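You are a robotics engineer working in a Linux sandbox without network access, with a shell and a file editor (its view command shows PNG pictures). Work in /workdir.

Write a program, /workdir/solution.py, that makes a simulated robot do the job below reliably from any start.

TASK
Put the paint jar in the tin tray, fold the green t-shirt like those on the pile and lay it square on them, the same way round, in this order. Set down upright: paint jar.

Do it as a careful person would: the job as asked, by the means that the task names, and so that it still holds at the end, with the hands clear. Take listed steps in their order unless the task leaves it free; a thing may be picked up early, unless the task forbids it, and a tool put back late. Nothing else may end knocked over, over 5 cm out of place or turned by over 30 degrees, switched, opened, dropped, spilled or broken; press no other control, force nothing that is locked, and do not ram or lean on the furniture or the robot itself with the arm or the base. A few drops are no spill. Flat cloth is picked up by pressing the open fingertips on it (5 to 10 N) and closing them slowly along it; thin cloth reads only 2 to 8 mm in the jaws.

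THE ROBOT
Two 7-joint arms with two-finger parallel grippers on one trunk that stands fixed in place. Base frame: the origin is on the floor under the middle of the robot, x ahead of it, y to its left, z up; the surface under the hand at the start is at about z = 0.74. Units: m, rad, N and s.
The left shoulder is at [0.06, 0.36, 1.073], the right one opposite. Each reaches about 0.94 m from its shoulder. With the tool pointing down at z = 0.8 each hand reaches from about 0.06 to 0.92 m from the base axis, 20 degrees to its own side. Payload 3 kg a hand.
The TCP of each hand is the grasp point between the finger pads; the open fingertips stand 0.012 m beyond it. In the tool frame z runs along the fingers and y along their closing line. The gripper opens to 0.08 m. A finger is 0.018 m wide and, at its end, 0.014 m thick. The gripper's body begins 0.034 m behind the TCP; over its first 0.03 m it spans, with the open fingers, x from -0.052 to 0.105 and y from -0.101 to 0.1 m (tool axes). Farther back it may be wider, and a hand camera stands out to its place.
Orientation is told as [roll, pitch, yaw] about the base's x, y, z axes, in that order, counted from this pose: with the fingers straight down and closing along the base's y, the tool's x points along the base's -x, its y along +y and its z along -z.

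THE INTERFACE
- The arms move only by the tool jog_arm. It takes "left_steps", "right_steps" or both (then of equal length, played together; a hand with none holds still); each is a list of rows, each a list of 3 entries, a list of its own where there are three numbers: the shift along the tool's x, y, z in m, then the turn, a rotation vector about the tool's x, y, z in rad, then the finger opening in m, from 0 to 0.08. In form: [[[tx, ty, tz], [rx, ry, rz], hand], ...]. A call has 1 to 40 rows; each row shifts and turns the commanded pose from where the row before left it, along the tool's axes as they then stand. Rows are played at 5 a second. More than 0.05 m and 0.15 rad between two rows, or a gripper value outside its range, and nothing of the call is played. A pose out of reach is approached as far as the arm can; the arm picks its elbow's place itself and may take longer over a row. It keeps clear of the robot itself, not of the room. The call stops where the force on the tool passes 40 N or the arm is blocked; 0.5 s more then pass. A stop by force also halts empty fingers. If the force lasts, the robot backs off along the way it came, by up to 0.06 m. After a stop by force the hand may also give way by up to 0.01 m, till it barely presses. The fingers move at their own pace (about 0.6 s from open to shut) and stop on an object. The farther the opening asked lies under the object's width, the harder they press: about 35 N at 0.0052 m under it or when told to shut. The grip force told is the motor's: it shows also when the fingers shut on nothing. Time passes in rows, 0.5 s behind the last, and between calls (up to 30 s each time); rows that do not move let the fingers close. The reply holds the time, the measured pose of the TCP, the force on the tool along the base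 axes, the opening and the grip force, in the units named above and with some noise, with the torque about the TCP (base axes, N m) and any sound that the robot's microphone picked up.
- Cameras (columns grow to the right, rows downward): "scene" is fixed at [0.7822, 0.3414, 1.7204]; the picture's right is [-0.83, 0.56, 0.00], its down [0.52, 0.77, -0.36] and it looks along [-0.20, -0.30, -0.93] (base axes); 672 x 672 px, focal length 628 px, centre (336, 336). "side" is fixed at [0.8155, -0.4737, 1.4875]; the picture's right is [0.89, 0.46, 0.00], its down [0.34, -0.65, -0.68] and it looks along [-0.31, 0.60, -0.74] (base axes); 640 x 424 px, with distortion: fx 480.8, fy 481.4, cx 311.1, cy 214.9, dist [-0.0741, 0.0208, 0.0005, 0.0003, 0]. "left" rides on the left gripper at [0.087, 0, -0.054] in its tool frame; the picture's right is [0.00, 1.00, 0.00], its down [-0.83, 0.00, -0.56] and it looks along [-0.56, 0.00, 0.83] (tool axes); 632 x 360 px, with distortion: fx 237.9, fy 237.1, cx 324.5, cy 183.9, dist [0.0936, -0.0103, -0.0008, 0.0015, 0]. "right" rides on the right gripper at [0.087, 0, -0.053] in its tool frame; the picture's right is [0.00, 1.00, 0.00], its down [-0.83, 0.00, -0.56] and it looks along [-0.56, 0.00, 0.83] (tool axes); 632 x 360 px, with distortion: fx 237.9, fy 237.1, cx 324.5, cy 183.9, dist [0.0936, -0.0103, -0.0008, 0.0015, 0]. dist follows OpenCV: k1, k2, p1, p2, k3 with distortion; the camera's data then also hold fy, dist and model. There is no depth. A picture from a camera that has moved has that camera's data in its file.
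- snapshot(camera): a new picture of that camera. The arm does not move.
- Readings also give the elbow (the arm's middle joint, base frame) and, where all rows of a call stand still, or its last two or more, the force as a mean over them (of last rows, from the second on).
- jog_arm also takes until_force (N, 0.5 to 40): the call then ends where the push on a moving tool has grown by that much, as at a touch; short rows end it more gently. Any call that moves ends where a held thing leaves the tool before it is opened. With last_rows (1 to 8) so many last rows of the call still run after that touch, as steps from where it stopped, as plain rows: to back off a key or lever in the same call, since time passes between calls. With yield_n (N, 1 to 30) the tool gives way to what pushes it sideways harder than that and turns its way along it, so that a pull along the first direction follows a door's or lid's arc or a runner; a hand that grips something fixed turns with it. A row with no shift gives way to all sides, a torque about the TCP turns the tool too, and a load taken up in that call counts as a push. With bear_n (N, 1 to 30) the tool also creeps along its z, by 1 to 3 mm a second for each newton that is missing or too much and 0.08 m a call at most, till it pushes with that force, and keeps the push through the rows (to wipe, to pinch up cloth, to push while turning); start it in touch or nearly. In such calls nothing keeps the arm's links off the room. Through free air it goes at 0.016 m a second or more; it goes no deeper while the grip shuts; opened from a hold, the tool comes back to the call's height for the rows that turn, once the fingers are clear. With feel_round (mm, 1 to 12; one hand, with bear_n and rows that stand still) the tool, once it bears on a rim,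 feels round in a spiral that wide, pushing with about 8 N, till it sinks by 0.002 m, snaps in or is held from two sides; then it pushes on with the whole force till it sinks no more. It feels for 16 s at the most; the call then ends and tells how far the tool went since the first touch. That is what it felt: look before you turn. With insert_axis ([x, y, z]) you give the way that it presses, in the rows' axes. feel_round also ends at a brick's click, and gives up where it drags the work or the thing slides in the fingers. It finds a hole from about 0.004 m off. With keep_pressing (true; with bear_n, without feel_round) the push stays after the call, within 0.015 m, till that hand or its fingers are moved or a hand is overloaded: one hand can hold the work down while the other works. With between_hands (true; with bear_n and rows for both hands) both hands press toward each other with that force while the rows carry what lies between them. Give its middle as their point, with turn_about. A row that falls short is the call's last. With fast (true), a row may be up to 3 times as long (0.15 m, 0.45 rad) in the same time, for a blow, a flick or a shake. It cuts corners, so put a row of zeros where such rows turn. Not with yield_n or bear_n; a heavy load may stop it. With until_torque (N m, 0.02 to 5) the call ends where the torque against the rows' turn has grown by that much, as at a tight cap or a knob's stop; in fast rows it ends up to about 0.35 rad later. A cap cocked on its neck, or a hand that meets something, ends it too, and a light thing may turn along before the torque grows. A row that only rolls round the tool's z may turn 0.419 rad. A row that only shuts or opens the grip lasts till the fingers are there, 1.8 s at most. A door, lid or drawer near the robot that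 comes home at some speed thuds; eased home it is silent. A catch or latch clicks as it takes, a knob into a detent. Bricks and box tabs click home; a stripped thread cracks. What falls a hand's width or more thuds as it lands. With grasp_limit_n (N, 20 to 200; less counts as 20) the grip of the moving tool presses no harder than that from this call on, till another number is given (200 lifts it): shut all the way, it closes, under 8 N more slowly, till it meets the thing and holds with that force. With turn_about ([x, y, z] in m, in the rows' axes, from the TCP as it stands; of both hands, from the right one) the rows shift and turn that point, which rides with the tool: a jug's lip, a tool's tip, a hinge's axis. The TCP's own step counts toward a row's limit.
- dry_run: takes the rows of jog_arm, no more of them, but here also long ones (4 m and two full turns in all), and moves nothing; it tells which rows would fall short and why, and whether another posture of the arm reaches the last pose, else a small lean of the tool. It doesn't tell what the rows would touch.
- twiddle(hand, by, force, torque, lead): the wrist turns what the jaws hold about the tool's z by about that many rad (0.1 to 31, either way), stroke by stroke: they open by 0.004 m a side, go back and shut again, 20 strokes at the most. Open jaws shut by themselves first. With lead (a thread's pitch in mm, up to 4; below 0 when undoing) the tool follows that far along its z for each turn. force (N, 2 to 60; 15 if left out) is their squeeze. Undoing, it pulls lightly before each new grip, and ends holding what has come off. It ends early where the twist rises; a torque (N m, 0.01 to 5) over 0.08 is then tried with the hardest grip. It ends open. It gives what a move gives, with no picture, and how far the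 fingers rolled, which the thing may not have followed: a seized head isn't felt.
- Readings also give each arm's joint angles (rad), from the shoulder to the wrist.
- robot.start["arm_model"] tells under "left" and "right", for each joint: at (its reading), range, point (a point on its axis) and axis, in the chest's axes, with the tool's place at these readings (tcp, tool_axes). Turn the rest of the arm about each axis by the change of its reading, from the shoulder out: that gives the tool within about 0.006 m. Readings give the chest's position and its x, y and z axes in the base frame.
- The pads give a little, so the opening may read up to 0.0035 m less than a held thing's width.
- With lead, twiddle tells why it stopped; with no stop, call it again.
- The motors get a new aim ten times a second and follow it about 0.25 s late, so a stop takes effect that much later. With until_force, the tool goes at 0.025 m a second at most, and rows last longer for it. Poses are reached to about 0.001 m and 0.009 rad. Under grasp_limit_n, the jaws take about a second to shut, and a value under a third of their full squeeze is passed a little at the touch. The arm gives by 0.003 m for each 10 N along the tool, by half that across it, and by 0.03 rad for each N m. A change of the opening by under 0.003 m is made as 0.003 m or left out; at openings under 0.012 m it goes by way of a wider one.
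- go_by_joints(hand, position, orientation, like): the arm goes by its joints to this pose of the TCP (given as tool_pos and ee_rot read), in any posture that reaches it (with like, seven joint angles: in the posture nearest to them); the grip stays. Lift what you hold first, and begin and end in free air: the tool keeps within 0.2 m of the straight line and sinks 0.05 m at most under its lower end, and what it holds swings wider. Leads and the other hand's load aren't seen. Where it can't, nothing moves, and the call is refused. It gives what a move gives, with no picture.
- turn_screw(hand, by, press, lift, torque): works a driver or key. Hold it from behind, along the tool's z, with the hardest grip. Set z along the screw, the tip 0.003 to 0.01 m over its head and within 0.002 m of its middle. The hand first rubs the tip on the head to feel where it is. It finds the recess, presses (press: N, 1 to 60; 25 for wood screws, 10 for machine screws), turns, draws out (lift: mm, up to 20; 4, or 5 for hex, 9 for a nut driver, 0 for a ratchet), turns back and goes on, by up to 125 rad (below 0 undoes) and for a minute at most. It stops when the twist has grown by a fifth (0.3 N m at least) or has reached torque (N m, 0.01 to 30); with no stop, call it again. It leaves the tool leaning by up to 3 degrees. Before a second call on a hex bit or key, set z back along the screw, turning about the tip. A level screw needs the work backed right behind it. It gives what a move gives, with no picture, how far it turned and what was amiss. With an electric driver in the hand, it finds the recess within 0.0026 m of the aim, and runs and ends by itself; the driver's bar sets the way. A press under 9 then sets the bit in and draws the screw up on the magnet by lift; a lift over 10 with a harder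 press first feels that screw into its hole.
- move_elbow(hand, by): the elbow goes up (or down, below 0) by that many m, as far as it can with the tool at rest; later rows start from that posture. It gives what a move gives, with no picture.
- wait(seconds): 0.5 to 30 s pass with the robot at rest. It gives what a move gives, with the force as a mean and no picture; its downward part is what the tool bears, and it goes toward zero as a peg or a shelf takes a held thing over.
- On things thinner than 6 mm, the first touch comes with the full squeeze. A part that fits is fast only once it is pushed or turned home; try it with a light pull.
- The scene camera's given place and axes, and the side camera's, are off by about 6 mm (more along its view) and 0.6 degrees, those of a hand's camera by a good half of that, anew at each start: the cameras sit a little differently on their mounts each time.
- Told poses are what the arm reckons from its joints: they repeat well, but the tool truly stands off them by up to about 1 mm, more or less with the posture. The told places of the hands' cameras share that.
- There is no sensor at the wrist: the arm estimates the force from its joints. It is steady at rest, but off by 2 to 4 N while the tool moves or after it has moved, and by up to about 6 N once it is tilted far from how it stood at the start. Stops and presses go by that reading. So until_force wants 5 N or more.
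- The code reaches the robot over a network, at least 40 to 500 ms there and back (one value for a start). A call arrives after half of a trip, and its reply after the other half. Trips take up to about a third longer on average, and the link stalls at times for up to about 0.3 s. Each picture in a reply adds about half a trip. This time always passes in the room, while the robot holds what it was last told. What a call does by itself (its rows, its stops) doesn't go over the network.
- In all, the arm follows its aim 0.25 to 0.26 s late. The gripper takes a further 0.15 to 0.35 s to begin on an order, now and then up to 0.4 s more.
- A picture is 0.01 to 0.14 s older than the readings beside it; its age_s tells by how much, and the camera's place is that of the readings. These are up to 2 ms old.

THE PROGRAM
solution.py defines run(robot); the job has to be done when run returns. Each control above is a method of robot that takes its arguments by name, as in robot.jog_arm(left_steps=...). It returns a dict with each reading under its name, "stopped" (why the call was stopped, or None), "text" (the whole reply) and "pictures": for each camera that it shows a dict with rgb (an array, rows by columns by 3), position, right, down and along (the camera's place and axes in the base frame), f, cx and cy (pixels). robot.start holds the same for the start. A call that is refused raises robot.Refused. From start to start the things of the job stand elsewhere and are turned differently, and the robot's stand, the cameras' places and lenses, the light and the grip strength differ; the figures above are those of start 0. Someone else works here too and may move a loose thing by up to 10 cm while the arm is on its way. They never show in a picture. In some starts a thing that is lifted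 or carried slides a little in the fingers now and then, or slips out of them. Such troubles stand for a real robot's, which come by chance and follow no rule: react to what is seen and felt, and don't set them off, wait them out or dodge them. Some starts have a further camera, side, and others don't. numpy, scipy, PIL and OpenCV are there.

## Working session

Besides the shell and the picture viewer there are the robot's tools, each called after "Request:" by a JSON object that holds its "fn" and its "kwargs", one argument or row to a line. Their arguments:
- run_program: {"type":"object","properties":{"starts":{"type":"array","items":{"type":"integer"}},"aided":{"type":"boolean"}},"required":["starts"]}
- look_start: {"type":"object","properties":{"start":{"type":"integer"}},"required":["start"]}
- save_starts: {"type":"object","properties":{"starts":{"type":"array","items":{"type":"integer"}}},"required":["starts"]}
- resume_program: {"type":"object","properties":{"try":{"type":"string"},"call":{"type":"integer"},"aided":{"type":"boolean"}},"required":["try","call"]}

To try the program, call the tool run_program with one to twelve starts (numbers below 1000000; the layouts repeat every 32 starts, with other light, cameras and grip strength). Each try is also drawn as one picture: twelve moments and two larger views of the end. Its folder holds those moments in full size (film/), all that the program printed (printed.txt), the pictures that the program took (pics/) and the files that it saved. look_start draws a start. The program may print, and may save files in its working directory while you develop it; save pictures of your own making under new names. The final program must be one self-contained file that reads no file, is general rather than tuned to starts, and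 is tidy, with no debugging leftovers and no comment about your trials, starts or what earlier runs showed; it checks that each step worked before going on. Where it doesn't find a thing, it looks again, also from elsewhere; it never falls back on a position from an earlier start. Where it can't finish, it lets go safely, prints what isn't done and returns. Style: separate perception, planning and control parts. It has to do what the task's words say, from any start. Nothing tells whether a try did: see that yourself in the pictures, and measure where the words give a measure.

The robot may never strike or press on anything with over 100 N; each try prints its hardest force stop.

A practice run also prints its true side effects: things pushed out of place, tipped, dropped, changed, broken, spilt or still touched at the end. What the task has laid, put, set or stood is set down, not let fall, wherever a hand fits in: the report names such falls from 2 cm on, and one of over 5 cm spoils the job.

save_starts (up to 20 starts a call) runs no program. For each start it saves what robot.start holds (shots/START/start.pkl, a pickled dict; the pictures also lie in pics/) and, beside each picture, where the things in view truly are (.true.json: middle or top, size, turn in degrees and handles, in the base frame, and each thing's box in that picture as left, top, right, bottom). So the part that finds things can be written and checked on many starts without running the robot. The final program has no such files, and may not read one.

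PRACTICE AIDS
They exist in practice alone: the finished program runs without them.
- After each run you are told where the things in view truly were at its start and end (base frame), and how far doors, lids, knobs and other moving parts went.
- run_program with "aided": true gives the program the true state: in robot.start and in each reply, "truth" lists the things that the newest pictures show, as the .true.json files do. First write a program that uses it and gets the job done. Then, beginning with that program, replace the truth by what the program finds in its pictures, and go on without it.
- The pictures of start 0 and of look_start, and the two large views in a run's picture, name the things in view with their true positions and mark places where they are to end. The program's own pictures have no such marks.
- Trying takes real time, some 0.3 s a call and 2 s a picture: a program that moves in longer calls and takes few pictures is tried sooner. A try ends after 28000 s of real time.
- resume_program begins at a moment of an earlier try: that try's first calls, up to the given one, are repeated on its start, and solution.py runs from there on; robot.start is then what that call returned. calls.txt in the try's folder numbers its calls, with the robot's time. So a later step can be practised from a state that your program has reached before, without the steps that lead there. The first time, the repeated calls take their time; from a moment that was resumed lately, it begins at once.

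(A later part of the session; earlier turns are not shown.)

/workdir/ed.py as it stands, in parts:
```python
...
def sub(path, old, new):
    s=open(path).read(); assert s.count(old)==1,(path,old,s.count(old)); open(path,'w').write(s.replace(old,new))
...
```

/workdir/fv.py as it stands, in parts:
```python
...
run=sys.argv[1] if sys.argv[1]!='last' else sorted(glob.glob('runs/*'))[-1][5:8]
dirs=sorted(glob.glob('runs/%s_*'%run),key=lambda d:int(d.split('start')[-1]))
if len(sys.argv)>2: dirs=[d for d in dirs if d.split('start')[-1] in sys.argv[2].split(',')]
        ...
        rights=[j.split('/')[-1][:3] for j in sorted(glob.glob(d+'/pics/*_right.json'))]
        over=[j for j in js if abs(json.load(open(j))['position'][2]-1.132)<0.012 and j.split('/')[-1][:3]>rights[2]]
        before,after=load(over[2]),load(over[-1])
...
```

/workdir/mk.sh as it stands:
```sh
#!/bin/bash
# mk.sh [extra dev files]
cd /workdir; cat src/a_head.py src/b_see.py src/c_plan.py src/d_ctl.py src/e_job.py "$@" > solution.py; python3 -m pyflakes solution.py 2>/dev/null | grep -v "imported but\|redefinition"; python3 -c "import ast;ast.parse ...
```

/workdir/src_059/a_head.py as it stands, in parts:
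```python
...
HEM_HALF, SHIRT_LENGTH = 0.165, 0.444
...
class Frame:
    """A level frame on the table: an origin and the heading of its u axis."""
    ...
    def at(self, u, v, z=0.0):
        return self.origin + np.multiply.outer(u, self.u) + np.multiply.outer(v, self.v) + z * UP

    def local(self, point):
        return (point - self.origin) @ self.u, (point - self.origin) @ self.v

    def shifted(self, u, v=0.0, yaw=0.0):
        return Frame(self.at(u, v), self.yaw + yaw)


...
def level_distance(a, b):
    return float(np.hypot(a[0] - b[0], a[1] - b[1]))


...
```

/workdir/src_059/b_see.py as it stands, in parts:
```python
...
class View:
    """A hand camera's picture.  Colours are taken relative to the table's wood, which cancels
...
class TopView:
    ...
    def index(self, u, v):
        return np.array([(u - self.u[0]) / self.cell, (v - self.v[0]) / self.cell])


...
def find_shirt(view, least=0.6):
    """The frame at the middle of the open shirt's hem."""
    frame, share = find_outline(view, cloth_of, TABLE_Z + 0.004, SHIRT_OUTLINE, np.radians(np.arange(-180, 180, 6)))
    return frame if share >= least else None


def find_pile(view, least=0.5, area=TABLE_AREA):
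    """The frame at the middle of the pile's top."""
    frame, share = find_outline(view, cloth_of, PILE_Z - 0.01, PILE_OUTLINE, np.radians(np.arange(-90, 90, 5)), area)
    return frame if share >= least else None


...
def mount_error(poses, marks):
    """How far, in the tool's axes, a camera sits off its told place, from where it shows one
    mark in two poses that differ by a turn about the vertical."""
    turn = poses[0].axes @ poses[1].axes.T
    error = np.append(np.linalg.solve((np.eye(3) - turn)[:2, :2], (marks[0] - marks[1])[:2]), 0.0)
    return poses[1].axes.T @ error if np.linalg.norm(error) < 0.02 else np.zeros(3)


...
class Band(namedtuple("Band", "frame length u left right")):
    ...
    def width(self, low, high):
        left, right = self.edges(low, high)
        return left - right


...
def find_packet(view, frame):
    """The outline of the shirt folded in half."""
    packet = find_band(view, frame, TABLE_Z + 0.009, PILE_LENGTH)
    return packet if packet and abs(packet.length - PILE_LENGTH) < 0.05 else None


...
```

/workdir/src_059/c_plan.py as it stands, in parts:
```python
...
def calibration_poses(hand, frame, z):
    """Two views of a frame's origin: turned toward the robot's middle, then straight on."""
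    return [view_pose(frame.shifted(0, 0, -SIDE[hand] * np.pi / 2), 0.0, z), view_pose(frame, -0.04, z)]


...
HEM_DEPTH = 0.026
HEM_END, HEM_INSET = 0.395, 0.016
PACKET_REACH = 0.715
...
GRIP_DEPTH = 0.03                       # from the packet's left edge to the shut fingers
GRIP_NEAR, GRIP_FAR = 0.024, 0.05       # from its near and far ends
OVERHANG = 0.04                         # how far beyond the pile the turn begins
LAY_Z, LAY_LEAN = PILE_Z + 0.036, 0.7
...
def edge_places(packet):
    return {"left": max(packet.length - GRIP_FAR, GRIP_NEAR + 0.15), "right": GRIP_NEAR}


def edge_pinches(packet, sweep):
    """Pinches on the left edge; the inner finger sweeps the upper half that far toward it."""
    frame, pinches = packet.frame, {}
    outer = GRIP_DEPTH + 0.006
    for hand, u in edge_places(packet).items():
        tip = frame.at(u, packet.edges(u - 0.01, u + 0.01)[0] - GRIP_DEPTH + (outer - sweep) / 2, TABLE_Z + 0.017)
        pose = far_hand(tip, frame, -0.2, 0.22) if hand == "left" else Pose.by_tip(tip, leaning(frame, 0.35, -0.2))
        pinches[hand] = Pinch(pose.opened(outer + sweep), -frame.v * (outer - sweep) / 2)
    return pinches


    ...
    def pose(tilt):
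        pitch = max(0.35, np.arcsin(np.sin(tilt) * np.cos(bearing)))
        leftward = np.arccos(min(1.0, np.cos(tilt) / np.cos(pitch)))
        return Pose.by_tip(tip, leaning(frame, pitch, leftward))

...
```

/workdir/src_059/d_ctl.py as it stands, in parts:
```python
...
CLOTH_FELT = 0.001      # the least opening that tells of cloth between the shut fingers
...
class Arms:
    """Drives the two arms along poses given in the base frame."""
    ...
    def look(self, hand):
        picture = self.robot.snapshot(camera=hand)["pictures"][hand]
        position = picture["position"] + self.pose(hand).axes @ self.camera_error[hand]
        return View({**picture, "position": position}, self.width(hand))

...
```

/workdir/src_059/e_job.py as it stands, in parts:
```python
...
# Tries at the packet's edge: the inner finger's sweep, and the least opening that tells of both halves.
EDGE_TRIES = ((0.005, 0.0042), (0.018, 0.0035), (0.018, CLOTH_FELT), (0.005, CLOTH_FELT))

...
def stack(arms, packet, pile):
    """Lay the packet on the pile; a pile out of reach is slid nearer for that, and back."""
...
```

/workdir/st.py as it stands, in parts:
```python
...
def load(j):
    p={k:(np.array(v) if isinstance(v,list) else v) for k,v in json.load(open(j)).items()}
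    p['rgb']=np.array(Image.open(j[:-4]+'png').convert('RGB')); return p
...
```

View /workdir/tmp/a.png

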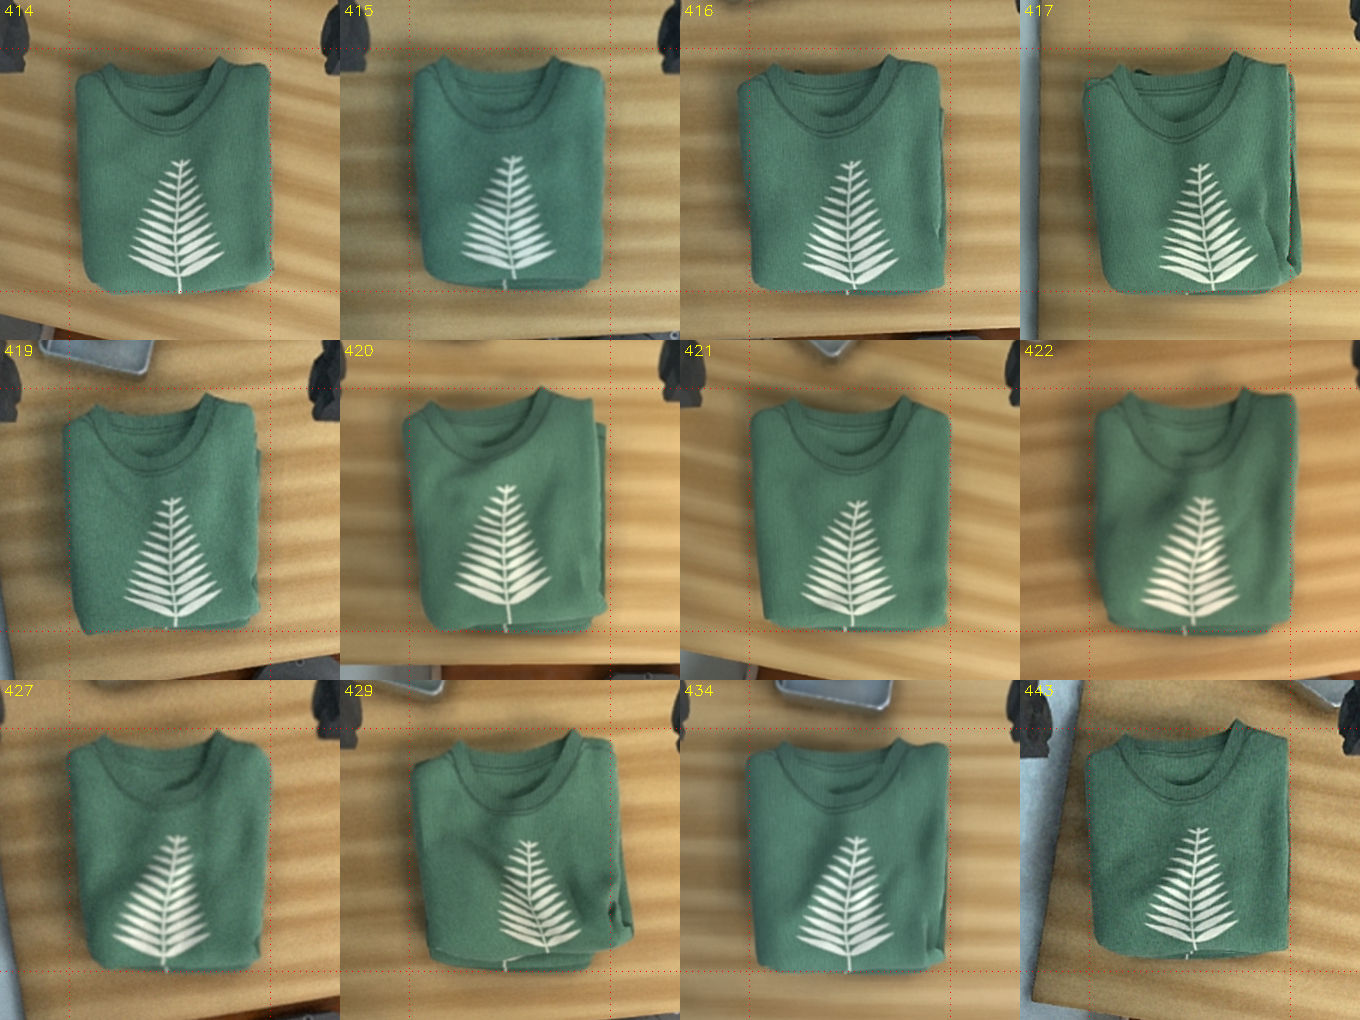

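```bash
cd /workdir; for d in runs/05[3569]_* runs/060_*; do python3 - $d <<'EOF'
import sys,glob,json
d=sys.argv[1]; num=lambda j:int(j.split('/')[-1][:3])
R=sorted(glob.glob(d+'/pics/*_right.json')); z=[json.load(open(j))['position'][2] for j in R]
n=sum(1 for j,h in zip(R[-3:],z[-3:]) if abs(h-z[-1])<0.01)
if n>1: print(d,n)
EOF
done; python3 st.py 429 417 436 410
```

```text
runs/059_start410 2
runs/059_start436 2
runs/060_start417 2
runs/060_start429 2Traceback (most recent call last):
  File "/workdir/st.py", line 31, in <module>
    for j in (laid[0],laid[min(1,len(laid)-1)],laid[-1]): ims.append(top(load(j),P,0.797,-0.16,0.16,0.14,N))
              ~~~~^^^
IndexError: list index out of range
```

View /workdir/tmp/a.png

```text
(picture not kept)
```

```bash
cd /workdir; cat > /tmp/e10.py <<'EOF'
exec(open('/workdir/ed.py').read())
sub(C, '''def edge_pinches(packet, sweep):
    """Pinches on the left edge; the inner finger sweeps the upper half that far toward it."""
    frame, pinches = packet.frame, {}
    outer = GRIP_DEPTH + 0.006
    for hand, u in edge_places(packet).items():
''','''def edge_pinches(packet, hem_sweep):
    """Pinches on the left edge; the left hand's inner finger sweeps the hem that far toward it."""
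    frame, pinches = packet.frame, {}
    outer = GRIP_DEPTH + 0.006
    for hand, u in edge_places(packet).items():
        sweep = hem_sweep if hand == "left" else LEAST_SWEEP
''')
sub(C, '''OVERHANG = 0.04   ''', '''LEAST_SWEEP = 0.005                     # the inner finger's way as a pinch shuts
OVERHANG = 0.04   ''')
sub(E, "EDGE_TRIES = ((0.005, 0.0042), (0.018, 0.0035), (0.018, CLOTH_FELT), (0.005, CLOTH_FELT))", "EDGE_TRIES = ((LEAST_SWEEP, 0.0042), (0.018, 0.0035), (0.018, CLOTH_FELT), (LEAST_SWEEP, CLOTH_FELT))")
EOF
python3 /tmp/e10.py
cat > mkres.py <<'EOF'
import sys, json, glob, numpy as np
from PIL import Image
exec(open('src/a_head.py').read()+open('src/b_see.py').read()+open('src/c_plan.py').read())
def load(j):
    p={k:(np.array(v) if isinstance(v,list) else v) for k,v in json.load(open(j)).items()}
    p['rgb']=np.array(Image.open(j[:-4]+'png').convert('RGB')); return p
out=[]
for d in sys.argv[1:]:
    R=sorted(glob.glob('runs/'+d+'/pics/*_right.json'))
    s,m0,m1=(find_shirt(View(load(j),0.08)) for j in R[1:4]); f=s.shifted(SHIRT_LENGTH/2)
    mid=m1.local(f.origin); e=mount_error(calibration_poses('right',f,1.14),[m.at(*mid) for m in (m0,m1)])
    pile=find_pile(View(load('runs/'+d+'/pics/002_left.json'),0.08))
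    out.append((pile.origin[:2].round(3).tolist(),e.round(4).tolist()))
    snaps=[l.split()[0] for l in open('runs/'+d+'/calls.txt') if 'snapshot' in l]
    pics=sorted(j.split('/')[-1] for j in glob.glob('runs/'+d+'/pics/*.json') if not j.split('/')[-1].startswith('000') and 'true' not in j)
    print(d,out[-1],'packet call',snaps[pics.index(R[-2].split('/')[-1])],len(snaps),len(pics))
open('dev/res.py','w').write('''

KNOWN = %r
_pinch = Arms.pinch
def pinch(self, *a, **k):
    r = _pinch(self, *a, **k); print("widths", self.width("left"), self.width("right")); return r
Arms.pinch = pinch
def run(robot):
    arms = Arms(robot)
    pile = find_pile(arms.look("left"))
    arms.camera_error["right"] = np.array(min(KNOWN, key=lambda k: level_distance(k[0], pile.origin))[1])
    frame = Frame(arms.pose("right").point, robot.start["right_ee_rot"][2]).shifted(-0.055)
    packet = find_packet(arms.look("right"), frame)
    stack(arms, packet, pile)
'''%out)
EOF
python3 mkres.py 060_start429 060_start417 059_start436 059_start410; ./mk.sh dev/res.py
```

```text
060_start429 ([0.423, 0.285], [-0.0024, 0.0009, -0.0009]) packet call 49 24 24
060_start417 ([0.539, 0.383], [0.0012, -0.0002, 0.0004]) packet call 57 27 27
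059_start436 ([0.515, 0.233], [-0.0029, 0.0002, -0.0011]) packet call 49 24 24
059_start410 ([0.489, 0.373], [-0.0041, -0.0044, -0.0015]) packet call 49 24 24
```

Request:
{"fn": "resume_program", "kwargs": {
  "try": "060_start429",
  "call": 49
}}

```text
start 429: the program ran to its end; ended at 206 s after 58 calls; force stops 0; side effects: none; picture: runs/061_start429/film.png
truly, at the start (base frame, m): paint jar middle [0.626, 0.203, 0.764], turned -127.0 degrees; tin tray top [0.683, 0.376, 0.744], turned -113.0 degrees; green t-shirt middle [0.494, -0.108, 0.742], its own corners (two of the hem, then the upper outer ends) [[0.27, -0.284, 0.742], [0.256, 0.049, 0.742], [0.598, 0.149, 0.743], [0.619, -0.355, 0.743]], the middle of its top edge [0.697, -0.099, 0.742], 100% lying open; folded green t-shirt middle [0.426, 0.287, 0.771], turned -96.0 degrees; folded green t-shirt middle [0.424, 0.273, 0.75], turned -99.0 degrees; tin tray middle [0.683, 0.376, 0.75], turned -113.0 degrees
truly, at the end (base frame, m): paint jar middle [0.68, 0.373, 0.768], turned -127.0 degrees; tin tray top [0.683, 0.376, 0.744], turned -113.0 degrees; green t-shirt middle [0.419, 0.278, 0.793], its own corners (two of the hem, then the upper outer ends) [[0.528, 0.32, 0.783], [0.523, 0.214, 0.785], [0.451, 0.241, 0.791], [0.43, 0.239, 0.782]], the middle of its top edge [0.523, 0.279, 0.793], 28% lying open; folded green t-shirt middle [0.427, 0.287, 0.771], turned -96.0 degrees; folded green t-shirt middle [0.424, 0.273, 0.75], turned -99.0 degrees; tin tray middle [0.683, 0.376, 0.75], turned -113.0 degrees
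widths 0.0032 0.0076
widths 0.0073 0.0065
```

Request:
{"fn": "resume_program", "kwargs": {
  "try": "060_start417",
  "call": 57
}}

```text
start 417: the program ran to its end; ended at 188 s after 45 calls; force stops 0; side effects: none; picture: runs/062_start417/film.png
truly, at the start (base frame, m): paint jar middle [0.612, 0.181, 0.764], turned -23.0 degrees; tin tray top [0.837, 0.258, 0.744], turned -104.0 degrees; green t-shirt middle [0.628, -0.182, 0.742], its own corners (two of the hem, then the upper outer ends) [[0.427, -0.384, 0.742], [0.372, -0.056, 0.742], [0.7, 0.086, 0.743], [0.782, -0.412, 0.743]], the middle of its top edge [0.828, -0.149, 0.742], 100% lying open; folded green t-shirt middle [0.538, 0.379, 0.771], turned -89.0 degrees; folded green t-shirt middle [0.537, 0.37, 0.75], turned -92.0 degrees; tin tray middle [0.837, 0.258, 0.75], turned -104.0 degrees
truly, at the end (base frame, m): paint jar middle [0.835, 0.258, 0.768], turned -26.0 degrees; tin tray top [0.837, 0.258, 0.744], turned -104.0 degrees; green t-shirt middle [0.526, 0.379, 0.793], its own corners (two of the hem, then the upper outer ends) [[0.638, 0.445, 0.783], [0.615, 0.327, 0.788], [0.567, 0.348, 0.797], [0.543, 0.329, 0.783]], the middle of its top edge [0.634, 0.392, 0.788], 26% lying open; folded green t-shirt middle [0.538, 0.379, 0.771], turned -89.0 degrees; folded green t-shirt middle [0.537, 0.37, 0.75], turned -92.0 degrees
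widths 0.004 0.0066
widths 0.008 0.0068
```

Request:
{"fn": "resume_program", "kwargs": {
  "try": "059_start436",
  "call": 49
}}

```text
start 436: the program ran to its end; ended at 182 s after 51 calls; force stops 0; side effects: none; picture: runs/063_start436/film.png
truly, at the start (base frame, m): paint jar middle [0.787, 0.154, 0.764], turned 171.0 degrees; tin tray top [0.82, 0.343, 0.744], turned -57.0 degrees; green t-shirt middle [0.605, -0.183, 0.742], its own corners (two of the hem, then the upper outer ends) [[0.379, -0.357, 0.742], [0.368, -0.025, 0.742], [0.711, 0.073, 0.743], [0.729, -0.431, 0.743]], the middle of its top edge [0.808, -0.176, 0.742], 100% lying open; folded green t-shirt middle [0.516, 0.228, 0.771], turned -81.0 degrees; folded green t-shirt middle [0.518, 0.226, 0.75], turned -83.0 degrees; tin tray middle [0.82, 0.343, 0.75], turned -57.0 degrees
truly, at the end (base frame, m): paint jar middle [0.821, 0.346, 0.768], turned 171.0 degrees; tin tray top [0.82, 0.343, 0.744], turned -57.0 degrees; green t-shirt middle [0.508, 0.221, 0.793], its own corners (two of the hem, then the upper outer ends) [[0.598, 0.315, 0.783], [0.605, 0.166, 0.788], [0.526, 0.259, 0.791], [0.533, 0.195, 0.783]], the middle of its top edge [0.616, 0.235, 0.788], 27% lying open; folded green t-shirt middle [0.516, 0.228, 0.771], turned -81.0 degrees; folded green t-shirt middle [0.518, 0.226, 0.75], turned -83.0 degrees
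widths 0.0028 0.0053
widths 0.0084 0.0056
```

Request:
{"fn": "resume_program", "kwargs": {
  "try": "059_start410",
  "call": 49
}}

```text
start 410: the program ran to its end; ended at 180 s after 50 calls; force stops 0; side effects: none; picture: runs/064_start410/film.png
truly, at the start (base frame, m): paint jar middle [0.741, 0.125, 0.764], turned 115.0 degrees; tin tray top [0.786, 0.355, 0.744], turned -85.0 degrees; green t-shirt middle [0.622, -0.169, 0.742], its own corners (two of the hem, then the upper outer ends) [[0.374, -0.31, 0.742], [0.409, 0.021, 0.742], [0.763, 0.07, 0.743], [0.71, -0.432, 0.743]], the middle of its top edge [0.824, -0.19, 0.742], 100% lying open; folded green t-shirt middle [0.482, 0.374, 0.771], turned -99.0 degrees; folded green t-shirt middle [0.479, 0.36, 0.75], turned -101.0 degrees; tin tray middle [0.786, 0.355, 0.75], turned -85.0 degrees
truly, at the end (base frame, m): paint jar middle [0.788, 0.359, 0.768], turned 116.0 degrees; tin tray top [0.786, 0.355, 0.744], turned -85.0 degrees; green t-shirt middle [0.477, 0.378, 0.792], its own corners (two of the hem, then the upper outer ends) [[0.591, 0.433, 0.783], [0.559, 0.297, 0.789], [0.5, 0.362, 0.791], [0.513, 0.351, 0.783]], the middle of its top edge [0.583, 0.354, 0.783], 28% lying open; folded green t-shirt middle [0.482, 0.374, 0.771], turned -99.0 degrees; folded green t-shirt middle [0.479, 0.36, 0.75], turned -101.0 degrees
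widths 0.0036 0.0056
widths 0.0084 0.006
```

```bash
cd /workdir; ./mk.sh; python3 - <<'EOF'
s=open('fv.py').read()
s=s.replace("dirs=sorted(glob.glob('runs/%s_*'%run),key","dirs=sorted([d for r in run.split(',') for d in glob.glob('runs/%s_*'%r)],key")
s=s.replace(">rights[2]]",">(rights[2] if len(rights)>4 else rights[1])]")
open('fv.py','w').write(s)
EOF
python3 fv.py 061,062,063,064
```

```text
   410 print off u   6 v   2 yaw   2 | beyond pile: near  -0 far   8 right   6 left  19
   417 print off u  -1 v   4 yaw   5 | beyond pile: near  -1 far   7 right  -0 left  10
   429 print off u   1 v  -0 yaw  10 | beyond pile: near  -1 far   9 right  12 left   6
   436 print off u  -2 v   0 yaw   6 | beyond pile: near  -1 far   8 right  14 left   4
```

View /workdir/tmp/a.png

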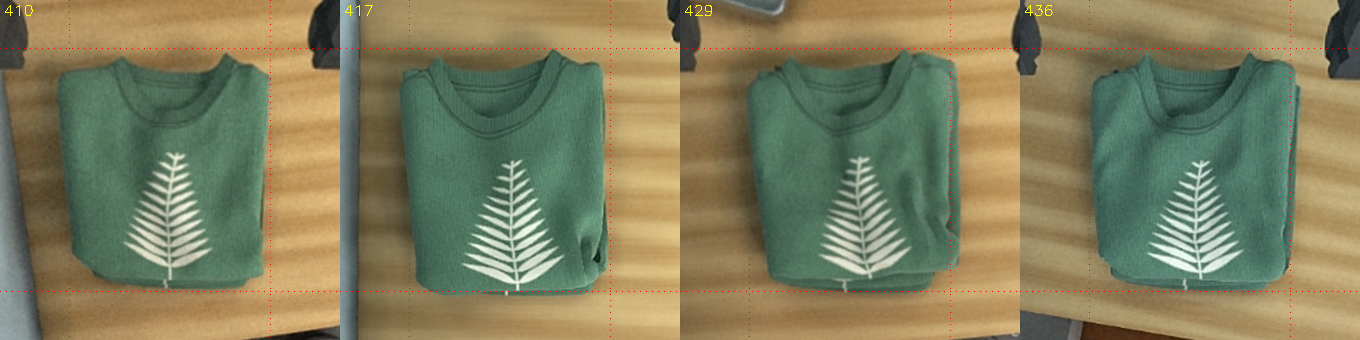

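```bash
cd /workdir; sed -i 's/HEM_END, HEM_INSET = 0.395, 0.016/HEM_END, HEM_INSET = 0.395, 0.015/' src/c_plan.py; ./mk.sh; diff solution.py runs/060_start429/solution.py; grep -n "open(\|pickle\|truth\|imwrite" solution.py; wc -l solution.py; cp -r src src_065
```

```text
573c573
< HEM_END, HEM_INSET = 0.395, 0.015
---
> HEM_END, HEM_INSET = 0.395, 0.016
618d617
< LEAST_SWEEP = 0.005                     # the inner finger's way as a pinch shuts
629,630c628,629
< def edge_pinches(packet, hem_sweep):
<     """Pinches on the left edge; the left hand's inner finger sweeps the hem that far toward it."""
---
> def edge_pinches(packet, sweep):
>     """Pinches on the left edge; the inner finger sweeps the upper half that far toward it."""
634d632
<         sweep = hem_sweep if hand == "left" else LEAST_SWEEP
911c909
< EDGE_TRIES = ((LEAST_SWEEP, 0.0042), (0.018, 0.0035), (0.018, CLOTH_FELT), (LEAST_SWEEP, CLOTH_FELT))
---
> EDGE_TRIES = ((0.005, 0.0042), (0.018, 0.0035), (0.018, CLOTH_FELT), (0.005, CLOTH_FELT))
1223 solution.py
```

Request:
{"fn": "run_program", "kwargs": {
  "starts": [450,455,456,457,458,460,461,463,464,465,468,474]
}}

```text
start 450: the program ran to its end; ended at 159 s after 87 calls; force stops 0; side effects: none; picture: runs/065_start450/film.png
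truly, at the start (base frame, m): paint jar middle [0.718, 0.163, 0.764], turned 61.0 degrees; tin tray top [0.758, 0.363, 0.744], turned -104.0 degrees; green t-shirt middle [0.644, -0.183, 0.742], its own corners (two of the hem, then the upper outer ends) [[0.411, -0.347, 0.742], [0.414, -0.014, 0.742], [0.762, 0.068, 0.743], [0.756, -0.437, 0.743]], the middle of its top edge [0.847, -0.185, 0.742], 100% lying open; folded green t-shirt middle [0.522, 0.376, 0.771], turned -82.0 degrees; folded green t-shirt middle [0.524, 0.373, 0.75], turned -84.0 degrees; tin tray middle [0.758, 0.363, 0.75], turned -104.0 degrees
truly, at the end (base frame, m): paint jar middle [0.758, 0.358, 0.768], turned 61.0 degrees; tin tray top [0.758, 0.363, 0.744], turned -104.0 degrees; green t-shirt middle [0.514, 0.38, 0.795], its own corners (two of the hem, then the upper outer ends) [[0.607, 0.446, 0.783], [0.617, 0.324, 0.785], [0.535, 0.373, 0.79], [0.521, 0.355, 0.783]], the middle of its top edge [0.625, 0.397, 0.783], 28% lying open; folded green t-shirt middle [0.522, 0.376, 0.771], turned -82.0 degrees; folded green t-shirt middle [0.524, 0.373, 0.75], turned -84.0 degrees

start 455: the program ran to its end; ended at 174 s after 98 calls; force stops 0; side effects: none; picture: runs/065_start455/film.png
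truly, at the start (base frame, m): paint jar middle [0.613, 0.112, 0.764], turned 14.0 degrees; tin tray top [0.773, 0.364, 0.744], turned -80.0 degrees; green t-shirt middle [0.693, -0.156, 0.742], its own corners (two of the hem, then the upper outer ends) [[0.466, -0.328, 0.742], [0.458, 0.005, 0.742], [0.802, 0.099, 0.743], [0.814, -0.405, 0.743]], the middle of its top edge [0.896, -0.151, 0.742], 100% lying open; folded green t-shirt middle [0.51, 0.316, 0.771], turned -83.0 degrees; folded green t-shirt middle [0.512, 0.312, 0.75], turned -86.0 degrees; tin tray middle [0.773, 0.364, 0.75], turned -80.0 degrees
truly, at the end (base frame, m): paint jar middle [0.77, 0.362, 0.768], turned 14.0 degrees; tin tray top [0.773, 0.364, 0.744], turned -80.0 degrees; green t-shirt middle [0.496, 0.312, 0.793], its own corners (two of the hem, then the upper outer ends) [[0.588, 0.371, 0.783], [0.59, 0.268, 0.787], [0.546, 0.281, 0.795], [0.513, 0.264, 0.783]], the middle of its top edge [0.606, 0.338, 0.786], 27% lying open; folded green t-shirt middle [0.51, 0.316, 0.771], turned -83.0 degrees; folded green t-shirt middle [0.512, 0.312, 0.75], turned -86.0 degrees

start 456: the program ran to its end; ended at 161 s after 94 calls; force stops 0; side effects: none; picture: runs/065_start456/film.png
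truly, at the start (base frame, m): paint jar middle [0.715, 0.158, 0.764], turned -130.0 degrees; tin tray top [0.783, 0.348, 0.744], turned -92.0 degrees; green t-shirt middle [0.632, -0.173, 0.742], its own corners (two of the hem, then the upper outer ends) [[0.435, -0.379, 0.742], [0.374, -0.052, 0.742], [0.698, 0.096, 0.743], [0.791, -0.4, 0.743]], the middle of its top edge [0.831, -0.136, 0.742], 100% lying open; folded green t-shirt middle [0.523, 0.34, 0.771], turned -72.0 degrees; folded green t-shirt middle [0.526, 0.335, 0.75], turned -75.0 degrees; tin tray middle [0.783, 0.348, 0.75], turned -92.0 degrees
truly, at the end (base frame, m): paint jar middle [0.775, 0.341, 0.768], turned -131.0 degrees; tin tray top [0.783, 0.348, 0.744], turned -92.0 degrees; green t-shirt middle [0.51, 0.341, 0.795], its own corners (two of the hem, then the upper outer ends) [[0.593, 0.36, 0.783], [0.62, 0.321, 0.788], [0.558, 0.324, 0.795], [0.517, 0.341, 0.783]], the middle of its top edge [0.615, 0.372, 0.786], 26% lying open; folded green t-shirt middle [0.523, 0.339, 0.771], turned -72.0 degrees; folded green t-shirt middle [0.526, 0.335, 0.75], turned -75.0 degrees

start 457: the program ran to its end; ended at 166 s after 99 calls; force stops 0; side effects: none; picture: runs/065_start457/film.png
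truly, at the start (base frame, m): paint jar middle [0.743, 0.203, 0.764], turned -86.0 degrees; tin tray top [0.742, 0.406, 0.744], turned -95.0 degrees; green t-shirt middle [0.558, -0.112, 0.742], its own corners (two of the hem, then the upper outer ends) [[0.351, -0.308, 0.742], [0.307, 0.022, 0.742], [0.639, 0.153, 0.743], [0.705, -0.347, 0.743]], the middle of its top edge [0.759, -0.085, 0.742], 100% lying open; folded green t-shirt middle [0.484, 0.356, 0.771], turned -79.0 degrees; folded green t-shirt middle [0.486, 0.354, 0.75], turned -82.0 degrees; tin tray middle [0.742, 0.406, 0.75], turned -95.0 degrees
truly, at the end (base frame, m): paint jar middle [0.745, 0.401, 0.768], turned -76.0 degrees; tin tray top [0.742, 0.406, 0.744], turned -95.0 degrees; green t-shirt middle [0.47, 0.358, 0.794], its own corners (two of the hem, then the upper outer ends) [[0.561, 0.398, 0.783], [0.575, 0.307, 0.787], [0.481, 0.356, 0.794], [0.481, 0.328, 0.782]], the middle of its top edge [0.584, 0.375, 0.783], 27% lying open; folded green t-shirt middle [0.484, 0.356, 0.771], turned -79.0 degrees; folded green t-shirt middle [0.486, 0.354, 0.75], turned -82.0 degrees
Taking the jar again: stopped in row 7 (left hand): the held thing left the tool; the commanded pose is now the measured one

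start 458: the program ran to its end; ended at 211 s after 93 calls; force stops 0; side effects: none; picture: runs/065_start458/film.png
truly, at the start (base frame, m): paint jar middle [0.675, 0.203, 0.764], turned -158.0 degrees; tin tray top [0.774, 0.399, 0.744], turned -118.0 degrees; green t-shirt middle [0.597, -0.113, 0.742], its own corners (two of the hem, then the upper outer ends) [[0.418, -0.335, 0.742], [0.329, -0.014, 0.742], [0.641, 0.16, 0.743], [0.775, -0.326, 0.743]], the middle of its top edge [0.792, -0.06, 0.742], 100% lying open; folded green t-shirt middle [0.481, 0.356, 0.771], turned -107.0 degrees; folded green t-shirt middle [0.476, 0.349, 0.75], turned -110.0 degrees; tin tray middle [0.774, 0.399, 0.75], turned -118.0 degrees
truly, at the end (base frame, m): paint jar middle [0.772, 0.402, 0.768], turned -157.0 degrees; tin tray top [0.774, 0.399, 0.744], turned -118.0 degrees; green t-shirt middle [0.464, 0.361, 0.794], its own corners (two of the hem, then the upper outer ends) [[0.576, 0.382, 0.783], [0.536, 0.28, 0.785], [0.496, 0.315, 0.795], [0.454, 0.313, 0.783]], the middle of its top edge [0.574, 0.342, 0.785], 27% lying open; folded green t-shirt middle [0.481, 0.356, 0.771], turned -107.0 degrees; folded green t-shirt middle [0.476, 0.349, 0.75], turned -110.0 degrees

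start 460: the program ran to its end; ended at 174 s after 93 calls; force stops 0; side effects: none; picture: runs/065_start460/film.png
truly, at the start (base frame, m): paint jar middle [0.801, 0.166, 0.764], turned 95.0 degrees; tin tray top [0.859, 0.311, 0.744], turned -101.0 degrees; green t-shirt middle [0.641, -0.193, 0.742], its own corners (two of the hem, then the upper outer ends) [[0.419, -0.371, 0.742], [0.401, -0.039, 0.742], [0.742, 0.065, 0.744], [0.769, -0.439, 0.743]], the middle of its top edge [0.844, -0.182, 0.742], 100% lying open; folded green t-shirt middle [0.572, 0.329, 0.771], turned -89.0 degrees; folded green t-shirt middle [0.571, 0.32, 0.75], turned -91.0 degrees
truly, at the end (base frame, m): paint jar middle [0.858, 0.309, 0.768], turned 96.0 degrees; tin tray top [0.859, 0.311, 0.744], turned -101.0 degrees; green t-shirt middle [0.566, 0.324, 0.795], its own corners (two of the hem, then the upper outer ends) [[0.667, 0.408, 0.783], [0.645, 0.243, 0.787], [0.593, 0.341, 0.79], [0.545, 0.326, 0.783]], the middle of its top edge [0.673, 0.328, 0.787], 27% lying open; folded green t-shirt middle [0.572, 0.329, 0.771], turned -89.0 degrees; folded green t-shirt middle [0.571, 0.32, 0.75], turned -91.0 degrees

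start 461: the program ran to its end; ended at 185 s after 87 calls; force stops 0; side effects: none; picture: runs/065_start461/film.png
truly, at the start (base frame, m): paint jar middle [0.626, 0.203, 0.764], turned -127.0 degrees; tin tray top [0.683, 0.376, 0.744], turned -113.0 degrees; green t-shirt middle [0.494, -0.108, 0.742], its own corners (two of the hem, then the upper outer ends) [[0.27, -0.284, 0.742], [0.256, 0.049, 0.742], [0.598, 0.149, 0.743], [0.619, -0.355, 0.743]], the middle of its top edge [0.697, -0.099, 0.742], 100% lying open; folded green t-shirt middle [0.427, 0.287, 0.771], turned -96.0 degrees; folded green t-shirt middle [0.424, 0.273, 0.75], turned -99.0 degrees; tin tray middle [0.683, 0.376, 0.75], turned -113.0 degrees
truly, at the end (base frame, m): paint jar middle [0.683, 0.373, 0.768], turned -127.0 degrees; tin tray top [0.683, 0.376, 0.744], turned -113.0 degrees; green t-shirt middle [0.415, 0.286, 0.793], its own corners (two of the hem, then the upper outer ends) [[0.516, 0.307, 0.783], [0.518, 0.228, 0.788], [0.454, 0.255, 0.795], [0.415, 0.228, 0.783]], the middle of its top edge [0.522, 0.295, 0.794], 26% lying open; folded green t-shirt middle [0.427, 0.287, 0.771], turned -96.0 degrees; folded green t-shirt middle [0.424, 0.273, 0.75], turned -99.0 degrees

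start 463: the program ran to its end; ended at 163 s after 97 calls; force stops 0; side effects: none; picture: runs/065_start463/film.png
truly, at the start (base frame, m): paint jar middle [0.776, 0.197, 0.764], turned 40.0 degrees; tin tray top [0.821, 0.336, 0.744], turned -90.0 degrees; green t-shirt middle [0.646, -0.152, 0.742], its own corners (two of the hem, then the upper outer ends) [[0.394, -0.286, 0.742], [0.439, 0.044, 0.742], [0.793, 0.083, 0.743], [0.726, -0.417, 0.743]], the middle of its top edge [0.847, -0.179, 0.742], 100% lying open; folded green t-shirt middle [0.511, 0.311, 0.771], turned -91.0 degrees; folded green t-shirt middle [0.509, 0.301, 0.75], turned -93.0 degrees
truly, at the end (base frame, m): paint jar middle [0.82, 0.337, 0.768], turned 41.0 degrees; tin tray top [0.821, 0.336, 0.744], turned -90.0 degrees; green t-shirt middle [0.498, 0.311, 0.794], its own corners (two of the hem, then the upper outer ends) [[0.602, 0.348, 0.783], [0.592, 0.24, 0.786], [0.529, 0.352, 0.794], [0.519, 0.255, 0.783]], the middle of its top edge [0.609, 0.313, 0.79], 26% lying open; folded green t-shirt middle [0.511, 0.311, 0.771], turned -91.0 degrees; folded green t-shirt middle [0.509, 0.301, 0.75], turned -93.0 degrees

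start 464: the program ran to its end; ended at 161 s after 88 calls; force stops 0; side effects: none; picture: runs/065_start464/film.png
truly, at the start (base frame, m): paint jar middle [0.647, 0.151, 0.764], turned 70.0 degrees; tin tray top [0.722, 0.322, 0.744], turned -54.0 degrees; green t-shirt middle [0.64, -0.186, 0.742], its own corners (two of the hem, then the upper outer ends) [[0.406, -0.349, 0.742], [0.412, -0.016, 0.742], [0.759, 0.064, 0.743], [0.75, -0.441, 0.743]], the middle of its top edge [0.843, -0.19, 0.742], 100% lying open; folded green t-shirt middle [0.472, 0.367, 0.771], turned -88.0 degrees; tin tray middle [0.722, 0.322, 0.75], turned -54.0 degrees; folded green t-shirt middle [0.472, 0.359, 0.75], turned -90.0 degrees
truly, at the end (base frame, m): paint jar middle [0.719, 0.319, 0.768], turned 70.0 degrees; tin tray top [0.722, 0.322, 0.744], turned -54.0 degrees; green t-shirt middle [0.458, 0.369, 0.792], its own corners (two of the hem, then the upper outer ends) [[0.557, 0.434, 0.783], [0.542, 0.317, 0.786], [0.5, 0.339, 0.799], [0.476, 0.341, 0.783]], the middle of its top edge [0.571, 0.375, 0.783], 29% lying open; folded green t-shirt middle [0.472, 0.367, 0.771], turned -88.0 degrees; folded green t-shirt middle [0.472, 0.359, 0.75], turned -90.0 degrees

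start 465: the program ran to its end; ended at 164 s after 95 calls; force stops 0; side effects: none; picture: runs/065_start465/film.png
truly, at the start (base frame, m): paint jar middle [0.619, 0.181, 0.764], turned 31.0 degrees; tin tray top [0.654, 0.335, 0.744], turned -89.0 degrees; green t-shirt middle [0.51, -0.17, 0.742], its own corners (two of the hem, then the upper outer ends) [[0.3, -0.363, 0.742], [0.26, -0.033, 0.742], [0.594, 0.094, 0.743], [0.654, -0.407, 0.743]], the middle of its top edge [0.711, -0.146, 0.742], 100% lying open; tin tray middle [0.654, 0.335, 0.75], turned -89.0 degrees; folded green t-shirt middle [0.418, 0.343, 0.771], turned -77.0 degrees; folded green t-shirt middle [0.42, 0.341, 0.75], turned -79.0 degrees
truly, at the end (base frame, m): paint jar middle [0.656, 0.336, 0.768], turned 31.0 degrees; tin tray top [0.654, 0.335, 0.744], turned -89.0 degrees; green t-shirt middle [0.405, 0.34, 0.794], its own corners (two of the hem, then the upper outer ends) [[0.488, 0.402, 0.783], [0.507, 0.295, 0.789], [0.456, 0.323, 0.789], [0.43, 0.292, 0.783]], the middle of its top edge [0.511, 0.38, 0.785], 26% lying open; folded green t-shirt middle [0.418, 0.343, 0.771], turned -77.0 degrees; folded green t-shirt middle [0.42, 0.341, 0.75], turned -79.0 degrees; tin tray middle [0.654, 0.335, 0.75], turned -89.0 degrees

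start 468: the program ran to its end; ended at 182 s after 96 calls; force stops 0; side effects: none; picture: runs/065_start468/film.png
truly, at the start (base frame, m): paint jar middle [0.787, 0.154, 0.764], turned 171.0 degrees; tin tray top [0.82, 0.343, 0.744], turned -57.0 degrees; green t-shirt middle [0.605, -0.183, 0.742], its own corners (two of the hem, then the upper outer ends) [[0.379, -0.357, 0.742], [0.368, -0.025, 0.742], [0.711, 0.073, 0.743], [0.729, -0.431, 0.743]], the middle of its top edge [0.808, -0.176, 0.742], 100% lying open; folded green t-shirt middle [0.516, 0.228, 0.771], turned -81.0 degrees; folded green t-shirt middle [0.518, 0.226, 0.75], turned -83.0 degrees
truly, at the end (base frame, m): paint jar middle [0.815, 0.347, 0.768], turned 172.0 degrees; tin tray top [0.82, 0.343, 0.744], turned -57.0 degrees; green t-shirt middle [0.508, 0.224, 0.794], its own corners (two of the hem, then the upper outer ends) [[0.609, 0.289, 0.783], [0.616, 0.174, 0.788], [0.521, 0.274, 0.795], [0.527, 0.179, 0.782]], the middle of its top edge [0.614, 0.247, 0.789], 26% lying open; folded green t-shirt middle [0.516, 0.228, 0.771], turned -81.0 degrees; folded green t-shirt middle [0.518, 0.226, 0.75], turned -83.0 degrees

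start 474: the program ran to its end; ended at 144 s after 87 calls; force stops 0; side effects: none; picture: runs/065_start474/film.png
truly, at the start (base frame, m): paint jar middle [0.741, 0.125, 0.764], turned 115.0 degrees; tin tray top [0.786, 0.355, 0.744], turned -85.0 degrees; green t-shirt middle [0.622, -0.169, 0.742], its own corners (two of the hem, then the upper outer ends) [[0.374, -0.31, 0.742], [0.409, 0.021, 0.742], [0.763, 0.07, 0.743], [0.71, -0.432, 0.743]], the middle of its top edge [0.824, -0.19, 0.742], 100% lying open; folded green t-shirt middle [0.482, 0.374, 0.771], turned -99.0 degrees; folded green t-shirt middle [0.479, 0.36, 0.75], turned -101.0 degrees; tin tray middle [0.786, 0.355, 0.75], turned -85.0 degrees
truly, at the end (base frame, m): paint jar middle [0.787, 0.358, 0.768], turned 116.0 degrees; tin tray top [0.786, 0.355, 0.744], turned -85.0 degrees; green t-shirt middle [0.473, 0.379, 0.793], its own corners (two of the hem, then the upper outer ends) [[0.581, 0.424, 0.783], [0.551, 0.303, 0.787], [0.513, 0.342, 0.797], [0.487, 0.337, 0.782]], the middle of its top edge [0.581, 0.367, 0.786], 27% lying open; folded green t-shirt middle [0.482, 0.374, 0.771], turned -99.0 degrees; folded green t-shirt middle [0.479, 0.36, 0.75], turned -101.0 degrees
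```

```bash
cd /workdir; python3 prof.py 065 | cut -c1-110; python3 fv.py last; grep -H . runs/065_*/printed.txt | cut -c1-100; cmp solution.py runs/065_start474/solution.py && echo same file
```

```text
065_450  R0 -11  -9  -7  -6  -8 | R1  -4  -4  -2  -1   0 || L0 -12  -8  -7  -6  -6 | L1   1   6   9  10  10   
065_455  R0 -12 -10  -8  -7  -9 | R1   0  -1  -1  -1  -3 || L0 -12  -9  -7  -7  -7 | L1  -3  -2  -0   2   4   
065_456  R0 -12 -10  -8  -7  -9 | R1  -8  -8  -7  -7  -7 || L0 -13  -9  -8  -7  -7 | L1   1   1  -0  -1  -2   
065_457  R0 -12 -10  -8  -7  -8 | R1  -5  -5  -4  -4  -3 || L0 -12  -9  -7  -6  -6 | L1   1   3   4   5   5   
065_458  R0 -12 -10  -8  -7  -9 | R1   4   3  -1  -3  -2 || L0 -11  -9  -7  -6  -6 | L1  -2   1   4   5   5   
065_460  R0 -12  -9  -7  -6  -7 | R1  10   9  10  10  10 || L0 -12  -8  -7  -6  -6 | L1  -7   1   3   4   5   
065_461  R0 -11 -10  -7  -6  -8 | R1  -2  -3  -3  -4  -7 || L0 -11  -8  -7  -5  -5 | L1  -9  -4  -1   2   3   
065_463  R0 -11 -10  -8  -7  -8 | R1  -7   0   4   7   7 || L0 -12  -8  -7  -6  -6 | L1  -2  -3  -3  -2  -1   
065_464  R0 -11  -9  -7  -6  -7 | R1  -1   0   0   0   0 || L0 -12  -8  -7  -6  -5 | L1   8  10  13  14  15   
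065_465  R0 -12 -10  -8  -6  -8 | R1  -8  -4  -5  -3  -3 || L0 -13  -9  -8  -7  -7 | L1  -5  -2   1   2   3   
065_468  R0 -12 -11  -9  -7  -9 | R1   0   1   1   0  -1 || L0 -12  -9  -7  -6  -6 | L1  -9  -7  -4  -0   1   
065_474  R0 -11 -10  -7  -7  -8 | R1  -6  -6  -6  -5  -4 || L0 -11  -8  -7  -6  -6 | L1   2   7  10  12  13   
   450 print off u   9 v   2 yaw  -0 | beyond pile: near  -1 far  10 right   2 left  11
   455 print off u   3 v  -2 yaw   2 | beyond pile: near  -1 far   2 right   2 left   6
   456 print off u   1 v   1 yaw  -2 | beyond pile: near  -1 far   9 right  -5 left   3
   457 print off u   2 v   4 yaw   2 | beyond pile: near   1 far   5 right  -1 left   6
   458 print off u  -2 v   3 yaw   5 | beyond pile: near   5 far   2 right   7 left   7
   460 print off u   2 v  -3 yaw   5 | beyond pile: near  -0 far   9 right  12 left   6
   461 print off u  -4 v   7 yaw   7 | beyond pile: near  -0 far   8 right  -0 left   4
   463 print off u -19 v   3 yaw  -2 | beyond pile: near  -0 far   8 right   9 left   0
   464 print off u   4 v  -2 yaw   5 | beyond pile: near   3 far   4 right   1 left  15
   465 print off u  -1 v   3 yaw   3 | beyond pile: near  -0 far   6 right  -2 left   6
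   468 print off u   1 v   2 yaw   6 | beyond pile: near  -1 far  10 right   3 left   2
   474 print off u   0 v   2 yaw   2 | beyond pile: near  -1 far   2 right  -2 left  14
runs/065_start457/printed.txt:Taking the jar again: stopped in row 7 (left hand): the held thing lef
same file
```

View /workdir/tmp/a.png

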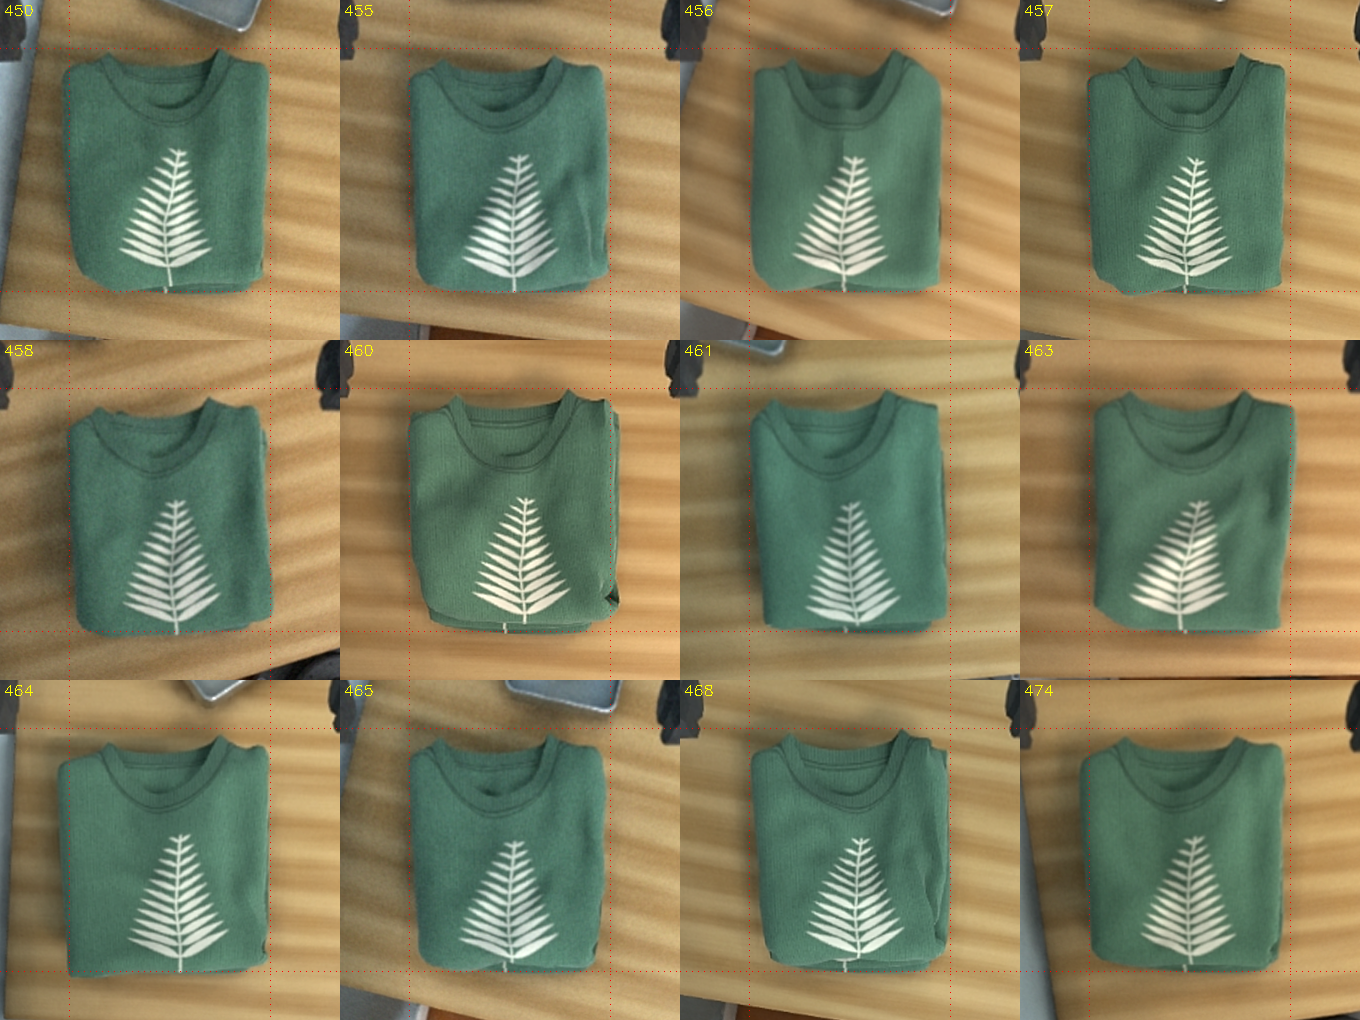

